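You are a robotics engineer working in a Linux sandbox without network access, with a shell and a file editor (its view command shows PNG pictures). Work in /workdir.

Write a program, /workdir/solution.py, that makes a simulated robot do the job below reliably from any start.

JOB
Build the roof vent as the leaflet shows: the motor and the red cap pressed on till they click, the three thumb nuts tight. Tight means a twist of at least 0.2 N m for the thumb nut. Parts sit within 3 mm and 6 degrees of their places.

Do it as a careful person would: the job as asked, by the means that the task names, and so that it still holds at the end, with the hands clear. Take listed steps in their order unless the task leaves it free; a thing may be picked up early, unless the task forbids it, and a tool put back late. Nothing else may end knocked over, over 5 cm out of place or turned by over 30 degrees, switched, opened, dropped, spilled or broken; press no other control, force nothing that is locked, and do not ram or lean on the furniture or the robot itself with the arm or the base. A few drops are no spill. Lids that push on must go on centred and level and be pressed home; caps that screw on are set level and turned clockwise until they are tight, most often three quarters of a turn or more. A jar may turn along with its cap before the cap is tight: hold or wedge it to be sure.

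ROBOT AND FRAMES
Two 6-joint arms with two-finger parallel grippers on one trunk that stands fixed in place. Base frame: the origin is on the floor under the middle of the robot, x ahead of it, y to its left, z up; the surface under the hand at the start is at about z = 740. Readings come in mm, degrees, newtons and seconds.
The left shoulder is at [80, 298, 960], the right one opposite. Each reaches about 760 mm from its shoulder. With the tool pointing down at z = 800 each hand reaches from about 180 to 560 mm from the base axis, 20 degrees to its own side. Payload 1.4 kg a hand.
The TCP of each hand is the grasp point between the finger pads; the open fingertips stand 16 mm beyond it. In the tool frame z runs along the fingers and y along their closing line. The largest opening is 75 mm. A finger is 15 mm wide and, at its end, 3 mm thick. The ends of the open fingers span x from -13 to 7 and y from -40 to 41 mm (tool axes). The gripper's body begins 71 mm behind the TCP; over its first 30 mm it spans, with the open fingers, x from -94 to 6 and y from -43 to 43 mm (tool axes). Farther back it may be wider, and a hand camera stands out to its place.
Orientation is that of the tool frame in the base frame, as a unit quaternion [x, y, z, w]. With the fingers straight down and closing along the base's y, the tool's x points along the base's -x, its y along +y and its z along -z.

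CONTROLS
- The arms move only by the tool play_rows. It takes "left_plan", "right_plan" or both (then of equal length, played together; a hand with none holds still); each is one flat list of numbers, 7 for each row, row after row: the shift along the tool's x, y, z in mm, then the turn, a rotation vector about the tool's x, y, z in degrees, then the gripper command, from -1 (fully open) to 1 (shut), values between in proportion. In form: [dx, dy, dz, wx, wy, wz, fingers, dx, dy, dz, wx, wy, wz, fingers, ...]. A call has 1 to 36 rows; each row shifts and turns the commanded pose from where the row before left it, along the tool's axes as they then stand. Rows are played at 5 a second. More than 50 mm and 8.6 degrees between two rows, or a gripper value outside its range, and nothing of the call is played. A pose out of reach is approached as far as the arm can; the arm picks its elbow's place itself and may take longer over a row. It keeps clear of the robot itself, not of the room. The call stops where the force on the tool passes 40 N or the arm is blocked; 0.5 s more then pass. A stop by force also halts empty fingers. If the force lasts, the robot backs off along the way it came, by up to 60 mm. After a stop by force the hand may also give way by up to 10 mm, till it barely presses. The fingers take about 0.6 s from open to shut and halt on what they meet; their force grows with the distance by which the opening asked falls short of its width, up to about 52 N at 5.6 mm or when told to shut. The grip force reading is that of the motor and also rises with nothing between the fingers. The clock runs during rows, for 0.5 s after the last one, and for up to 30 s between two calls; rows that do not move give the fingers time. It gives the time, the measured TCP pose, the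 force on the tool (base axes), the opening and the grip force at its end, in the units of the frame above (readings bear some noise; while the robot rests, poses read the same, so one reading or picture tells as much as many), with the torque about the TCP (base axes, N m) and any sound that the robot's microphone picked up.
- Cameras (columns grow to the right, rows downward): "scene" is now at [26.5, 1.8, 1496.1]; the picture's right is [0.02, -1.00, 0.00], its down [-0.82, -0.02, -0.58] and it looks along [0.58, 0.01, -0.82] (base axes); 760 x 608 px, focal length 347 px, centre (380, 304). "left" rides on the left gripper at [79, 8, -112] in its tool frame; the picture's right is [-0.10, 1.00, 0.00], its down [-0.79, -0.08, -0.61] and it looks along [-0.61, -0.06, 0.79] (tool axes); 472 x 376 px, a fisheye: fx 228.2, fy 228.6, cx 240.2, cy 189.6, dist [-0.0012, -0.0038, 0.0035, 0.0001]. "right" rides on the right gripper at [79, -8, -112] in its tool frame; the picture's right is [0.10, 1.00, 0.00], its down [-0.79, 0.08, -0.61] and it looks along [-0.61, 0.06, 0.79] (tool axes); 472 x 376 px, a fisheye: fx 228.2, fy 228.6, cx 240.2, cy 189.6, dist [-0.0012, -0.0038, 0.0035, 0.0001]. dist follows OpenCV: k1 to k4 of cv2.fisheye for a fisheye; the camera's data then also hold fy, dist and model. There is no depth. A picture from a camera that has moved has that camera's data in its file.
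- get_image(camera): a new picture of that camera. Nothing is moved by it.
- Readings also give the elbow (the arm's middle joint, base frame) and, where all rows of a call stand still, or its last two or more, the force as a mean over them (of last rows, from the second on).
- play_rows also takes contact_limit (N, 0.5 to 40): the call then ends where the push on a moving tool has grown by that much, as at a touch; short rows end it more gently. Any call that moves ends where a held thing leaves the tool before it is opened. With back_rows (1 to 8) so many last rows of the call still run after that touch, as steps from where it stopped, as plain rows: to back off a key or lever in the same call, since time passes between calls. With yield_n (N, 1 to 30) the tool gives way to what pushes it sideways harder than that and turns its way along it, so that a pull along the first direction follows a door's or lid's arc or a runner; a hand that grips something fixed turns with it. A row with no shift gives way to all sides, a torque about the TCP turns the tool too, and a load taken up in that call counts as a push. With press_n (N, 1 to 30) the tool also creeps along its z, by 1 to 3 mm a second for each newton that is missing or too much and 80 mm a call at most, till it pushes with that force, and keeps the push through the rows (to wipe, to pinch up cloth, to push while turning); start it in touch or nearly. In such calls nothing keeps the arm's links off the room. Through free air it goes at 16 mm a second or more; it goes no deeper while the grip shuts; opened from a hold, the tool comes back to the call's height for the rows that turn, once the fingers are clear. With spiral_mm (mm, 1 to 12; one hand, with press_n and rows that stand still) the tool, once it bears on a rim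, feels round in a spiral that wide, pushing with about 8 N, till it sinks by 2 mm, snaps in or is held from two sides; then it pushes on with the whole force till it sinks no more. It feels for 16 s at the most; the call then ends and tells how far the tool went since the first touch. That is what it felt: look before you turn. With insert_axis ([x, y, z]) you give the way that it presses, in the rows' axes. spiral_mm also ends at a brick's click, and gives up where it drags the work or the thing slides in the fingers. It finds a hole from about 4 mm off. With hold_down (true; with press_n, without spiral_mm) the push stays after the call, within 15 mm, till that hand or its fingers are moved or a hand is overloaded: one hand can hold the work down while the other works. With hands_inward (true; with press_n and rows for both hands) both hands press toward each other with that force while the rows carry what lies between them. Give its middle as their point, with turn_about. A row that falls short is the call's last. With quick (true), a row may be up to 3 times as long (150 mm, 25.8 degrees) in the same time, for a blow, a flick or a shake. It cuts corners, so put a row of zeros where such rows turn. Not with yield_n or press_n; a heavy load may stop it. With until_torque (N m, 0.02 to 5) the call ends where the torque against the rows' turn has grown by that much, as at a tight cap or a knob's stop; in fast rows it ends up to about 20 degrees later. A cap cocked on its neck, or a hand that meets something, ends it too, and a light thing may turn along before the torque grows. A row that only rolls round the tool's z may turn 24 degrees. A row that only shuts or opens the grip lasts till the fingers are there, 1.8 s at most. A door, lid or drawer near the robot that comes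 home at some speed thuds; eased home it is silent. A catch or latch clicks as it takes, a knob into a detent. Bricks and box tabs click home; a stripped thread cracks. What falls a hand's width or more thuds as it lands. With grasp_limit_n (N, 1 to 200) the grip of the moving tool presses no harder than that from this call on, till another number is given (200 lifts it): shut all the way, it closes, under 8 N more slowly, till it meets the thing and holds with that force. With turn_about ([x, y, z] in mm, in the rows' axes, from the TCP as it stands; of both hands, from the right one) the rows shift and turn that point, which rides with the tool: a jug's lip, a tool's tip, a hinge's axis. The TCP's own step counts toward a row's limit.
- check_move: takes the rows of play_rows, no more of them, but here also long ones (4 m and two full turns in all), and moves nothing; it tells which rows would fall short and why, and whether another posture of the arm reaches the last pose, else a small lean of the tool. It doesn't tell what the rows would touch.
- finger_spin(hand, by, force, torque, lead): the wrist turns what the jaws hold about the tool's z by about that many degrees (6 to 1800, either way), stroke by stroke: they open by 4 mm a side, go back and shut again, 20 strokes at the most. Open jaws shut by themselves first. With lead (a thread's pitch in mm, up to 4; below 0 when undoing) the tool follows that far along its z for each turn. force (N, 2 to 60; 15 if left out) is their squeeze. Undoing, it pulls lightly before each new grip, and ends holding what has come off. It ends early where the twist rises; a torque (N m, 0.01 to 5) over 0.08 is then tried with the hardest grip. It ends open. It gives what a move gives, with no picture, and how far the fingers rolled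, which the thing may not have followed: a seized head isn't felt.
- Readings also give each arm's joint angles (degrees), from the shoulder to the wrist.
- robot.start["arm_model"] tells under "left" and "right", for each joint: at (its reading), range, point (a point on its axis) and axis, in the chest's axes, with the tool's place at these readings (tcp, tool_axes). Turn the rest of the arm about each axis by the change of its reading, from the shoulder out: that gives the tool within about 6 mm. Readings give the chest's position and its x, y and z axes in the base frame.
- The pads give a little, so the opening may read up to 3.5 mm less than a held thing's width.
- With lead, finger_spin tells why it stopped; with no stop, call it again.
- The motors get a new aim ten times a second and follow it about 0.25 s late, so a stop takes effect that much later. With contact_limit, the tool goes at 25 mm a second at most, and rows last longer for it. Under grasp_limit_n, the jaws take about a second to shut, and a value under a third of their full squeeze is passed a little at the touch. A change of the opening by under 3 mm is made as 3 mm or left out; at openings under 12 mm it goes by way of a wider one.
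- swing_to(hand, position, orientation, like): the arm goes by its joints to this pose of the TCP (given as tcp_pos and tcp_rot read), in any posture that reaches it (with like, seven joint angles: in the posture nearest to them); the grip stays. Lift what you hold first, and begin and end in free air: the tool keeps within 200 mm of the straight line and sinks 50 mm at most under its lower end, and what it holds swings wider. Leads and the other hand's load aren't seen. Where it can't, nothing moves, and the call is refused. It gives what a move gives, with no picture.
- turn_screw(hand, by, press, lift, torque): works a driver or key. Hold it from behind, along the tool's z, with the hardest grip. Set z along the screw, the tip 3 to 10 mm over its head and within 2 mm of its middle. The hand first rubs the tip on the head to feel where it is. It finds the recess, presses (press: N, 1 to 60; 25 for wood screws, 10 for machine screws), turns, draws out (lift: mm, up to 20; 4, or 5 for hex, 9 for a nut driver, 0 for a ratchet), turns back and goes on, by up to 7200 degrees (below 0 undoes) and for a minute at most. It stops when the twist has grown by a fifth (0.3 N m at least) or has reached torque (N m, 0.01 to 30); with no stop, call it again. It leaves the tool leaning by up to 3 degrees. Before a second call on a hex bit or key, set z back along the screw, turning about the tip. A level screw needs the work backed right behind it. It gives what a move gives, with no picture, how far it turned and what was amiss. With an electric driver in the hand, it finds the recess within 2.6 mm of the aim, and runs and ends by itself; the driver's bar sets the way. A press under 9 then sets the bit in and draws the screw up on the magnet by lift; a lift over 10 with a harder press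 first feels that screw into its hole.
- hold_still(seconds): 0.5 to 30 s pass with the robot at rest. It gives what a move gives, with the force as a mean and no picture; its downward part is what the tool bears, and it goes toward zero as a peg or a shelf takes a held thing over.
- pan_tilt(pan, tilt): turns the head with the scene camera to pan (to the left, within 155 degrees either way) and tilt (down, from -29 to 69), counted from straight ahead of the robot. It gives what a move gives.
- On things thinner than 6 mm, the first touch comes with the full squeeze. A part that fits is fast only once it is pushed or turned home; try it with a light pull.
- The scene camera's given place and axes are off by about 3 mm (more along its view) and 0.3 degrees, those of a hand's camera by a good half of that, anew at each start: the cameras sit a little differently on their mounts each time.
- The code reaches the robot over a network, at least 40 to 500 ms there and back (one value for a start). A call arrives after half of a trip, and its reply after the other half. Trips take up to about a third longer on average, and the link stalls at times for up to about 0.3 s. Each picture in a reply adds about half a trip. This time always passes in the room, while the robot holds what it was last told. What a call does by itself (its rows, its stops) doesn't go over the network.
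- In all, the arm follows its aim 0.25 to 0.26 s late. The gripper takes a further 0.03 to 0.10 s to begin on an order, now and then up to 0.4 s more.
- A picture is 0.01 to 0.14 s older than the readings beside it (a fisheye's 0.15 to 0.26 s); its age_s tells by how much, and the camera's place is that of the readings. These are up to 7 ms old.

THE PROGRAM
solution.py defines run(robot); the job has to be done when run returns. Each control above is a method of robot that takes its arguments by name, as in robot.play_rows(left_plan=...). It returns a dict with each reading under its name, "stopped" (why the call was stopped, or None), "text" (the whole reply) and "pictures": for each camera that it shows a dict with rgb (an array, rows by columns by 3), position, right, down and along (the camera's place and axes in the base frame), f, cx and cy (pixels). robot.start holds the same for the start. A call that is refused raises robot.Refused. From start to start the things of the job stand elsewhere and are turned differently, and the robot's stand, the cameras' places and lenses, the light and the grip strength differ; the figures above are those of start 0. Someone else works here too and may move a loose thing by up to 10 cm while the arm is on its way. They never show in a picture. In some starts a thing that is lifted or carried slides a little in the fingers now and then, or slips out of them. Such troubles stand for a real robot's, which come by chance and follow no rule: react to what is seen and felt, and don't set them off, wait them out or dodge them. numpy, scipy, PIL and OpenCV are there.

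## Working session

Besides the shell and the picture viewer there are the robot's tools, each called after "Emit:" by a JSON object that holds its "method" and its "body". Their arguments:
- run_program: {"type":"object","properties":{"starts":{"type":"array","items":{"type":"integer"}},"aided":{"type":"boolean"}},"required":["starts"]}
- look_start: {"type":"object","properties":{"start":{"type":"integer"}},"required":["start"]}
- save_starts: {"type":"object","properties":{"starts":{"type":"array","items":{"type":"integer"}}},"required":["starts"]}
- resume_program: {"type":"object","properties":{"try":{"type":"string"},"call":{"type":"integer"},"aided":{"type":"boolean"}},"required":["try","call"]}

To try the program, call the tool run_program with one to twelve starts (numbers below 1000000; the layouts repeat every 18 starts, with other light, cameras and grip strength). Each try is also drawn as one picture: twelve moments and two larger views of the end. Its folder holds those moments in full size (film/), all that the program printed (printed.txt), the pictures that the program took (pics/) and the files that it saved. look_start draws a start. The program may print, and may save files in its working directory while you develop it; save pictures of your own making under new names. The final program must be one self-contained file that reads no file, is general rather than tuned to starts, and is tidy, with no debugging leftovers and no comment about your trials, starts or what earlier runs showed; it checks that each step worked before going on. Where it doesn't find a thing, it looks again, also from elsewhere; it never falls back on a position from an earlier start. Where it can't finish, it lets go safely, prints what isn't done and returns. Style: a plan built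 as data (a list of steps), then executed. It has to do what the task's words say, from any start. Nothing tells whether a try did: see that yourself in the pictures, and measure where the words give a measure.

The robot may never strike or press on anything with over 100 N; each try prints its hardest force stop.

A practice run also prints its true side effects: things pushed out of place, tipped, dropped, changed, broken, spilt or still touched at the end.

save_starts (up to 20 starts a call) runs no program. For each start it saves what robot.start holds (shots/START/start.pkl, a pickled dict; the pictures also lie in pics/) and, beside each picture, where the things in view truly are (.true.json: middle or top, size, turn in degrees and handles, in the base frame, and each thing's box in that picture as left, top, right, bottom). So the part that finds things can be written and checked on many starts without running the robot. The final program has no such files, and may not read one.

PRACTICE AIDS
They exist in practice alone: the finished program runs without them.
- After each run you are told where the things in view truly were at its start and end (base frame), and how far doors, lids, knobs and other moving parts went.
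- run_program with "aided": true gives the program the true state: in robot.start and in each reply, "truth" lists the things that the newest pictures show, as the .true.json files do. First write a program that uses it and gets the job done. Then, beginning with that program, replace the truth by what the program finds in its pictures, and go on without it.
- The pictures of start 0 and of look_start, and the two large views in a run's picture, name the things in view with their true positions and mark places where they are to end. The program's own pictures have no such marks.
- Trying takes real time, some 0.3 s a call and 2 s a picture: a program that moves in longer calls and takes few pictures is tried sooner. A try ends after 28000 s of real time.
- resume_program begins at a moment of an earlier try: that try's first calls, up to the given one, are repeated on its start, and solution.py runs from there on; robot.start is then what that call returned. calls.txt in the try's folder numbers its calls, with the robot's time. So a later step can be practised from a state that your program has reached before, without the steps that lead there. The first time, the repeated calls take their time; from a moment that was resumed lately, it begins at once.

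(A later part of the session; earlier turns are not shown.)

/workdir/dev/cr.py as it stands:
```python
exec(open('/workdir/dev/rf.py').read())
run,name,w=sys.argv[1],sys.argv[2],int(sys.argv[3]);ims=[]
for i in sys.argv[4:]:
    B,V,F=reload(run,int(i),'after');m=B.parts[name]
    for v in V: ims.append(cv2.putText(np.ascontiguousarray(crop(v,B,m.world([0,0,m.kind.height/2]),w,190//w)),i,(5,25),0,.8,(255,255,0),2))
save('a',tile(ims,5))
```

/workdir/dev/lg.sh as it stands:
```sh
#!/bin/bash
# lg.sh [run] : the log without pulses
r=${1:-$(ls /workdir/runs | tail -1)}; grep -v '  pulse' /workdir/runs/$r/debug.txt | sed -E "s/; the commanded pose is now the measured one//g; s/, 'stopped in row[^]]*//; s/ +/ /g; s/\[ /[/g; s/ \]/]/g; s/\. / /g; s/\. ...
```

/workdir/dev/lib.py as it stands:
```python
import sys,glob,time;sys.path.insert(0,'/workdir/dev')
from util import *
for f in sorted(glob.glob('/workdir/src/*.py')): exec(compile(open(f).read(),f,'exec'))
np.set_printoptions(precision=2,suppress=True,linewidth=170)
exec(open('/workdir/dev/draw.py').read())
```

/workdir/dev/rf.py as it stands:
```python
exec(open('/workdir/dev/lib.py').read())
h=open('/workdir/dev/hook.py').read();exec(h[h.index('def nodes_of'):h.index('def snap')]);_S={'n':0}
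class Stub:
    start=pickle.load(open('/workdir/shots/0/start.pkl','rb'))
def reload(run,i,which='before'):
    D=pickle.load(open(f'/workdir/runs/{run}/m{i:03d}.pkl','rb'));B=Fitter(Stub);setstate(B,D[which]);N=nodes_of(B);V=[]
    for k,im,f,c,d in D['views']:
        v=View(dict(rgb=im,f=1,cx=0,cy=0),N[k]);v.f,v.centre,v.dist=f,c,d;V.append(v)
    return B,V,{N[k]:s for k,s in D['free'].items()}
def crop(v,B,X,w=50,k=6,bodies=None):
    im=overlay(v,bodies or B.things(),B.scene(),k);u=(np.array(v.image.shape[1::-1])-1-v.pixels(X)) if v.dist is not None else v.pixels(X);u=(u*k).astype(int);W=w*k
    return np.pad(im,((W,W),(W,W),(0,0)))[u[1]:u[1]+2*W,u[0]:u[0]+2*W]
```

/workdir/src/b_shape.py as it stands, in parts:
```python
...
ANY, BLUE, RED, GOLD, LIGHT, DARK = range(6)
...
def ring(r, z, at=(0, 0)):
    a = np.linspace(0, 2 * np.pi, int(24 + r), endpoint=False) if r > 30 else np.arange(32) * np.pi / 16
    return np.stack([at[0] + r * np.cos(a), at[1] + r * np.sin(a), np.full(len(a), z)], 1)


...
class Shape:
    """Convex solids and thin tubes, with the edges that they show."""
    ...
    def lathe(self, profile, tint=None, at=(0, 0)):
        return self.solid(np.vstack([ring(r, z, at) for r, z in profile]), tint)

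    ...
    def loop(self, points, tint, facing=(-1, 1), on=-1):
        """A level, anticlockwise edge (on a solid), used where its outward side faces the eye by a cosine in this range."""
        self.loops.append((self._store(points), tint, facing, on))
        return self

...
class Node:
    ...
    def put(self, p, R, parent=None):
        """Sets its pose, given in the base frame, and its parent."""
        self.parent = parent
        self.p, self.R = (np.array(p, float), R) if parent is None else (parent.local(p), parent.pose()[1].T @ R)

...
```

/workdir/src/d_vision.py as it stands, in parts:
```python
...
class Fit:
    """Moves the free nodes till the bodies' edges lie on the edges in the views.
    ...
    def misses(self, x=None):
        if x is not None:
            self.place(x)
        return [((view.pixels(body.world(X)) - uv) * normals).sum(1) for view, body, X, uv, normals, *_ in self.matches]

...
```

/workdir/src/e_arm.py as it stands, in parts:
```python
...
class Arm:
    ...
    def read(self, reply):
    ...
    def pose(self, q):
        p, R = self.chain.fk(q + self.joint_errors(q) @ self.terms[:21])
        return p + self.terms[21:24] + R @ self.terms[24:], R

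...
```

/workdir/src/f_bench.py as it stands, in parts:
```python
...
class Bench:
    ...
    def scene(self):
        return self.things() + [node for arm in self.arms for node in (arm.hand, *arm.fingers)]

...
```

```bash
cd /workdir && cat > dev/t14.py <<'E'
exec(open('/workdir/dev/rf.py').read())
B0,V,F=reload('019_start0',3,'before');m=B0.parts['nut 0'];org=(m.p.copy(),m.R)
B5,V,F=reload('019_start0',5,'after');m=B5.parts['nut 0'];m.put(m.pose()[0]+[3.4,-1.2,-1],m.pose()[1],B5.left.hand);good=m.p.copy();print('pick',org[0],'good',good)
for r,hub,top in ((13,7.4,13.8),(13.3,7.6,14),(13.5,7.6,14),(13.7,7.6,14)):
  sh=Shape().lathe([(r,4.5),(r,top-.7),(r-.7,top)],GOLD).lathe([(hub,0),(hub,5.5)],GOLD).loop(ring(2.9,top),DARK)
  out=[]
  for run,i in [('019_start0',k) for k in (3,4,5,6,7,8,9)]+[('020_start0',k) for k in (2,4,5)]:
    B,V,F=reload(run,i,'after');m=B.parts['nut 0'];m.shape=sh;m.p,m.R=org
    f=Fit(V,[m],B.scene(),{m:(1.5,.8,1.5,1.5,3,1.5)},(6,4,2.5,1.5,1.5));out.append(f'{(m.p-good).round(1)}{f.share[m]:.2f}')
  print(r,*out)
E
python dev/t14.py; python dev/cr.py 019_start0 'nut 0' 38 3 5 7 8 9
```

```text
pick [ 9.54  0.19 16.1 ] good [ 9.16  0.15 16.75]
13 [ 0.8 -0.1 -1.4]0.62 [ 0.7 -0.1 -1.2]0.65 [ 0.6 -0.1 -1.1]0.67 [ 0.8 -0.1 -1.3]0.57 [-0.1 -0.2  0.4]0.65 [-0.  -0.2 -0. ]0.62 [ 0.5 -0.  -0.5]0.65 [ 0.6 -0.1 -1. ]0.68 [ 0.2 -0.2 -0.2]0.59 [ 0.2 -0.1 -0.4]0.57
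13.3 [ 0.6 -0.2 -0.9]0.65 [ 0.5 -0.2 -0.7]0.68 [ 0.4 -0.1 -0.7]0.67 [ 0.6 -0.1 -1. ]0.60 [ 0.1 -0.1  0.1]0.74 [ 0.1 -0.2 -0.1]0.65 [ 0.6  0.1 -0.5]0.67 [ 0.5 -0.1 -0.6]0.70 [ 0.4 -0.2 -0.4]0.61 [ 0.3 -0.  -0.4]0.59
13.5 [ 0.6 -0.1 -0.8]0.63 [ 0.5 -0.1 -0.7]0.67 [ 0.4 -0.1 -0.6]0.67 [ 0.5 -0.1 -0.6]0.65 [ 0.1 -0.1  0.1]0.75 [ 0.1 -0.2 -0. ]0.66 [ 0.5  0.1 -0.4]0.68 [ 0.4  0.  -0.5]0.70 [ 0.4 -0.2 -0.4]0.66 [ 0.3 -0.  -0.4]0.60
13.7 [ 0.6 -0.1 -0.8]0.62 [ 0.4 -0.2 -0.5]0.67 [ 0.4 -0.1 -0.5]0.66 [ 0.4 -0.1 -0.6]0.63 [ 0.2 -0.1 -0.1]0.75 [ 0.1 -0.2 -0.1]0.66 [ 0.6  0.1 -0.5]0.70 [ 0.3 -0.  -0.3]0.71 [ 0.4 -0.2 -0.5]0.63 [ 0.3 -0.  -0.5]0.62
```

View /workdir/v/a.png

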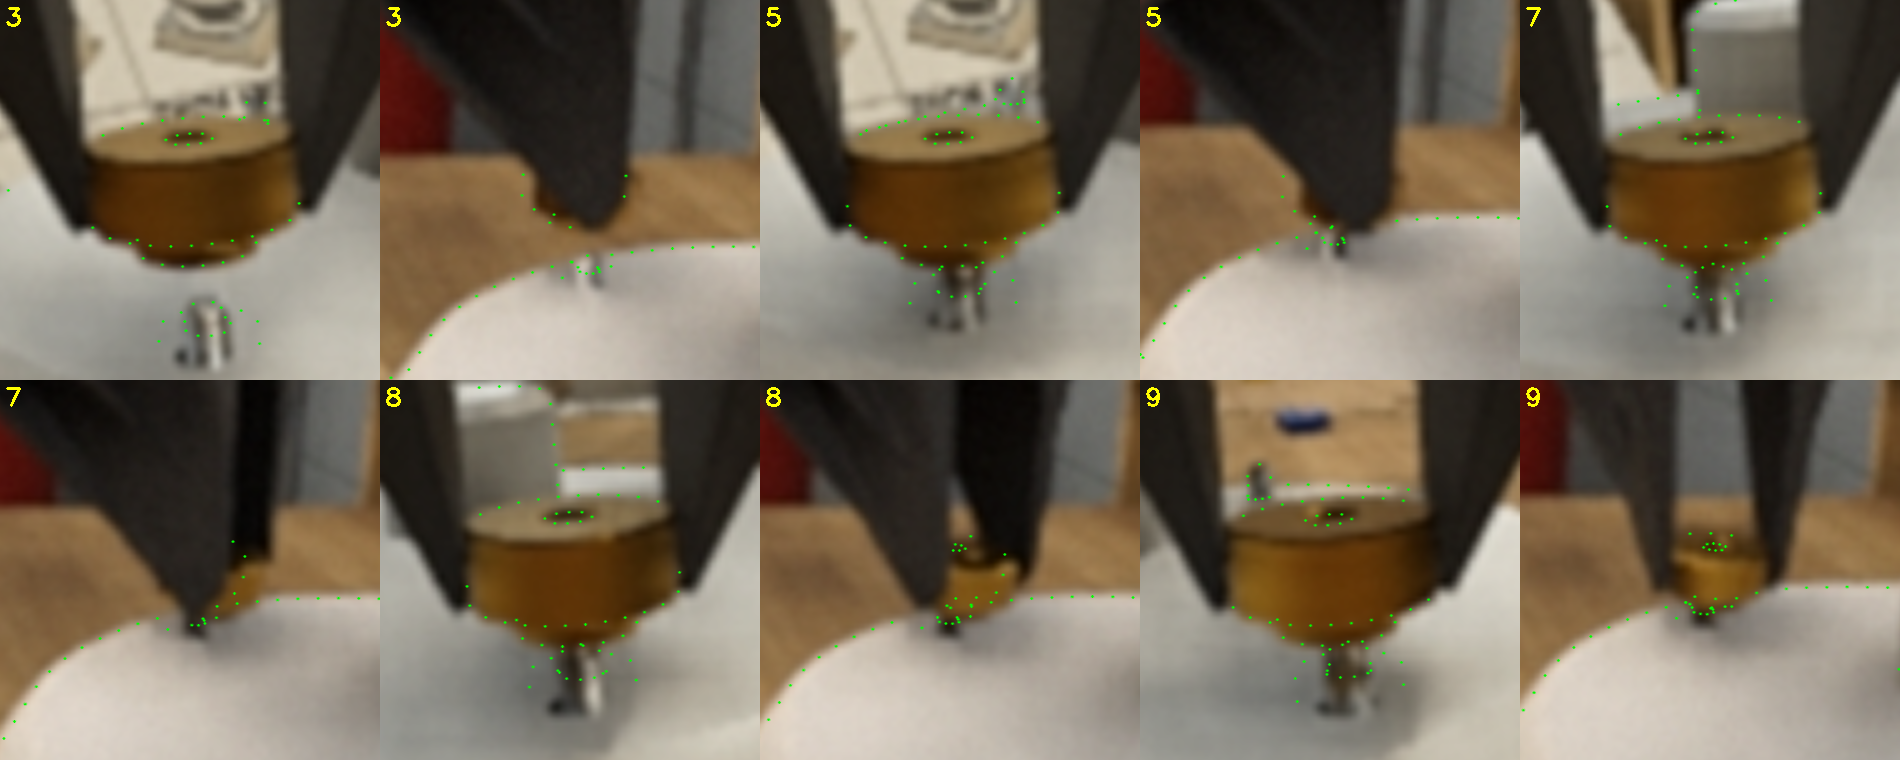

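```bash
cd /workdir && sed -i 's/^for r,hub,top in .*/for r,hub,top,e,z in ((13.5,7.6,14,12.9,14),(13.5,7.6,14,12.5,14),(13.5,7.6,14,12.9,13.6),(13.5,7.6,13.8,12.8,13.8)):/; s/.loop(ring(2.9,top),DARK)/.loop(ring(2.9,top),DARK).loop(ring(e,z),LIGHT,(.3,1),0)/' dev/t14.py && python dev/t14.py; dev/lg.sh 016_start0 | grep -E 'M[0-9]+ .*cap' | cut -c1-150
```

```text
pick [ 9.54  0.19 16.1 ] good [ 9.16  0.15 16.75]
13.5 [ 0.8 -0.1 -1.3]0.66 [ 0.8 -0.  -1.3]0.67 [ 0.7  0.  -1.2]0.65 [ 0.7 -0.1 -1.3]0.59 [ 0.3 -0.1 -0.5]0.63 [ 0.1 -0.2 -0.3]0.59 [ 0.6 -0.  -0.8]0.59 [ 0.5 -0.1 -1. ]0.64 [ 0.4 -0.3 -0.7]0.58 [ 0.2 -0.1 -0.5]0.51
13.5 [ 0.8 -0.1 -1.3]0.67 [ 0.8 -0.1 -1.3]0.69 [ 0.6 -0.1 -1.1]0.66 [ 0.7 -0.1 -1.3]0.62 [ 0.3 -0.1 -0.4]0.64 [ 0.1 -0.2 -0.3]0.60 [ 0.6 -0.  -0.7]0.61 [ 0.6 -0.1 -1. ]0.68 [ 0.4 -0.2 -0.6]0.61 [ 0.2 -0.1 -0.5]0.51
13.5 [ 0.8  0.1 -1.5]0.57 [ 0.7  0.  -1.5]0.57 [ 0.7  0.  -1.4]0.56 [ 0.7 -0.  -1.4]0.53 [ 0.2 -0.1 -0.7]0.56 [-0.  -0.2 -0.4]0.54 [ 0.4 -0.1 -0.7]0.58 [ 0.5 -0.1 -1.1]0.56 [ 0.3 -0.3 -0.7]0.58 [ 0.2 -0.1 -0.6]0.53
13.5 [ 0.8 -0.2 -1.7]0.60 [ 0.8 -0.1 -1.6]0.59 [ 0.7 -0.1 -1.5]0.56 [ 0.8 -0.2 -1.7]0.52 [ 0.1 -0.1 -0.6]0.56 [-0.1 -0.2 -0.3]0.51 [ 0.3 -0.1 -0.8]0.56 [ 0.6 -0.1 -1.3]0.58 [ 0.1 -0.4 -0.6]0.54 [-0.1 -0.2 -0.4]0.48
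[101] M13 l[-0.6 -1.8 0.5][-0.1 -0.1 -0.3] cap[-0.2 -0.2 -0.1][0 -0 0] 0.97/29 vent 0.93/150
[103] M14 l[-0.4 -0.7 -0.7][-0.2 0.1 -0.1] cap[-0.1 -0.2 -0.2][0.1 -0.1 0] 0.77/27 vent 0.39/52
[110] M15 l[-0.2 -0.1 -0.7][0.3 -0 0] r[0.2 0 0.2][0 -0 -0] cap[0.4 0 0.7][-0 2.1 0] 0.65/24 vent 0.87/780
[120] M16 l[0.6 1.3 -0.1][0.1 0 0.1] r[0 -0.1 0][-0 0 -0] cap[0.3 0.2 -0.2][-0.1 0.7 0.2] 0.68/26 vent 0.87/794
[130] M17 l[0 -0 -0][0.1 -0 -0.1] r[0 0.1 0.2][0 0 -0] cap[-0 0.1 -0.2][-0.1 0.1 0.2] 0.68/26 vent 0.86/781
[138] M18 l[-0 -0.1 -0][0 -0 -0] r[-0.1 0.2 0.1][0 0 0] cap[0.2 -0.3 0.4][0.1 -0.6 0.1] 0.82/40 vent 0.91/775
```

```bash
cd /workdir && cat > dev/t15.py <<'E'
exec(open('/workdir/dev/rf.py').read())
for r,h,c in ((8.6,15.6,1.9),(9,15.6,1.9),(9,16.5,1.9),(9,17.5,1.9),(9,17.5,3),(9,16.5,1),(9.3,16.5,2)):
  sh=Shape().lathe([(r,0),(r,h-c),(r-c,h)],RED);out=[]
  for i in (13,14,15,16,17,18):
    B,V,F=reload('016_start0',i,'after');m=B.parts['cap'];m.shape=sh;p=m.pose()[0]
    f=Fit(V,[m],B.scene(),{m:(1.5,1.5,1.5,1,1,1)},(4,2.5,1.5,1.5));mi=np.concatenate([x[k[5]>0] for x,k in zip(f.misses(),f.matches)]);out.append(f'{(m.pose()[0]-p).round(1)}{f.share[m]:.2f} {np.median(abs(mi)):.2f}')
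  print(r,h,c,*out)
E
python dev/t15.py;python dev/cr.py 016_start0 cap 38 13 14 15 17 18
```

```text
8.6 15.6 1.9 [-0.3 -0.   0.1]0.97 0.31 [-0.3 -0.1  0. ]0.74 0.29 [ 0.1 -0.1 -0. ]0.72 0.49 [-0.2  0.1  0.1]0.63 0.41 [0. 0. 0.]0.68 0.26 [ 0.1 -0.  -0. ]0.84 0.62
9 15.6 1.9 [ 0.2 -0.  -0.1]1.00 0.17 [ 0.3 -0.1 -0.2]0.64 0.33 [-0.3 -0.5  0.1]0.76 0.46 [-0.4 -0.5  0.3]0.74 0.27 [-0.3 -0.5  0.1]0.71 0.32 [ 0.2 -0.1 -0. ]1.00 0.29
9 16.5 1.9 [-0.1 -0.  -0.9]1.00 0.21 [ 0.2 -0.1  0.1]0.76 0.42 [-0.1 -0.6  0.1]0.71 0.51 [-0.4 -0.4  0.4]0.68 0.28 [-0.4 -0.4  0.4]0.67 0.35 [ 0.2 -0.1 -0.5]0.98 0.20
9 17.5 1.9 [-0.3 -0.1 -1.8]1.00 0.19 [ 0.2 -0.1 -0.7]0.67 0.39 [-0.3 -0.4  0.3]0.64 0.29 [-0.3 -0.6  0.4]0.63 0.29 [-0.4 -0.5  0.3]0.69 0.28 [ 0.3 -0.2 -0.7]0.77 0.39
9 17.5 3 [-0.2 -0.1 -1.2]1.00 0.19 [ 0.3 -0.1 -0.7]0.78 0.31 [-0.2 -0.4  0.3]0.56 0.36 [-0.5 -0.5  0.4]0.67 0.28 [-0.5 -0.4  0.3]0.69 0.28 [ 0.2 -0.2 -0.5]0.88 0.28
9 16.5 1 [-0.1 -0.  -1.2]1.00 0.25 [ 0.2 -0.1  0.1]0.64 0.30 [-0.4 -0.4  0.2]0.64 0.48 [-0.3 -0.6  0.3]0.71 0.28 [-0.5 -0.5  0.4]0.69 0.31 [ 0.3 -0.2 -0.7]0.92 0.31
9.3 16.5 2 [ 0.4 -0.  -0.9]0.95 0.46 [ 0.1 -0.6  0.1]0.65 0.26 [-0.1 -0.4  0.1]0.69 0.44 [-0.4 -0.5  0.3]0.67 0.19 [-0.3 -0.5  0.3]0.69 0.23 [ 0.3 -0.2 -0.5]0.92 0.33
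```

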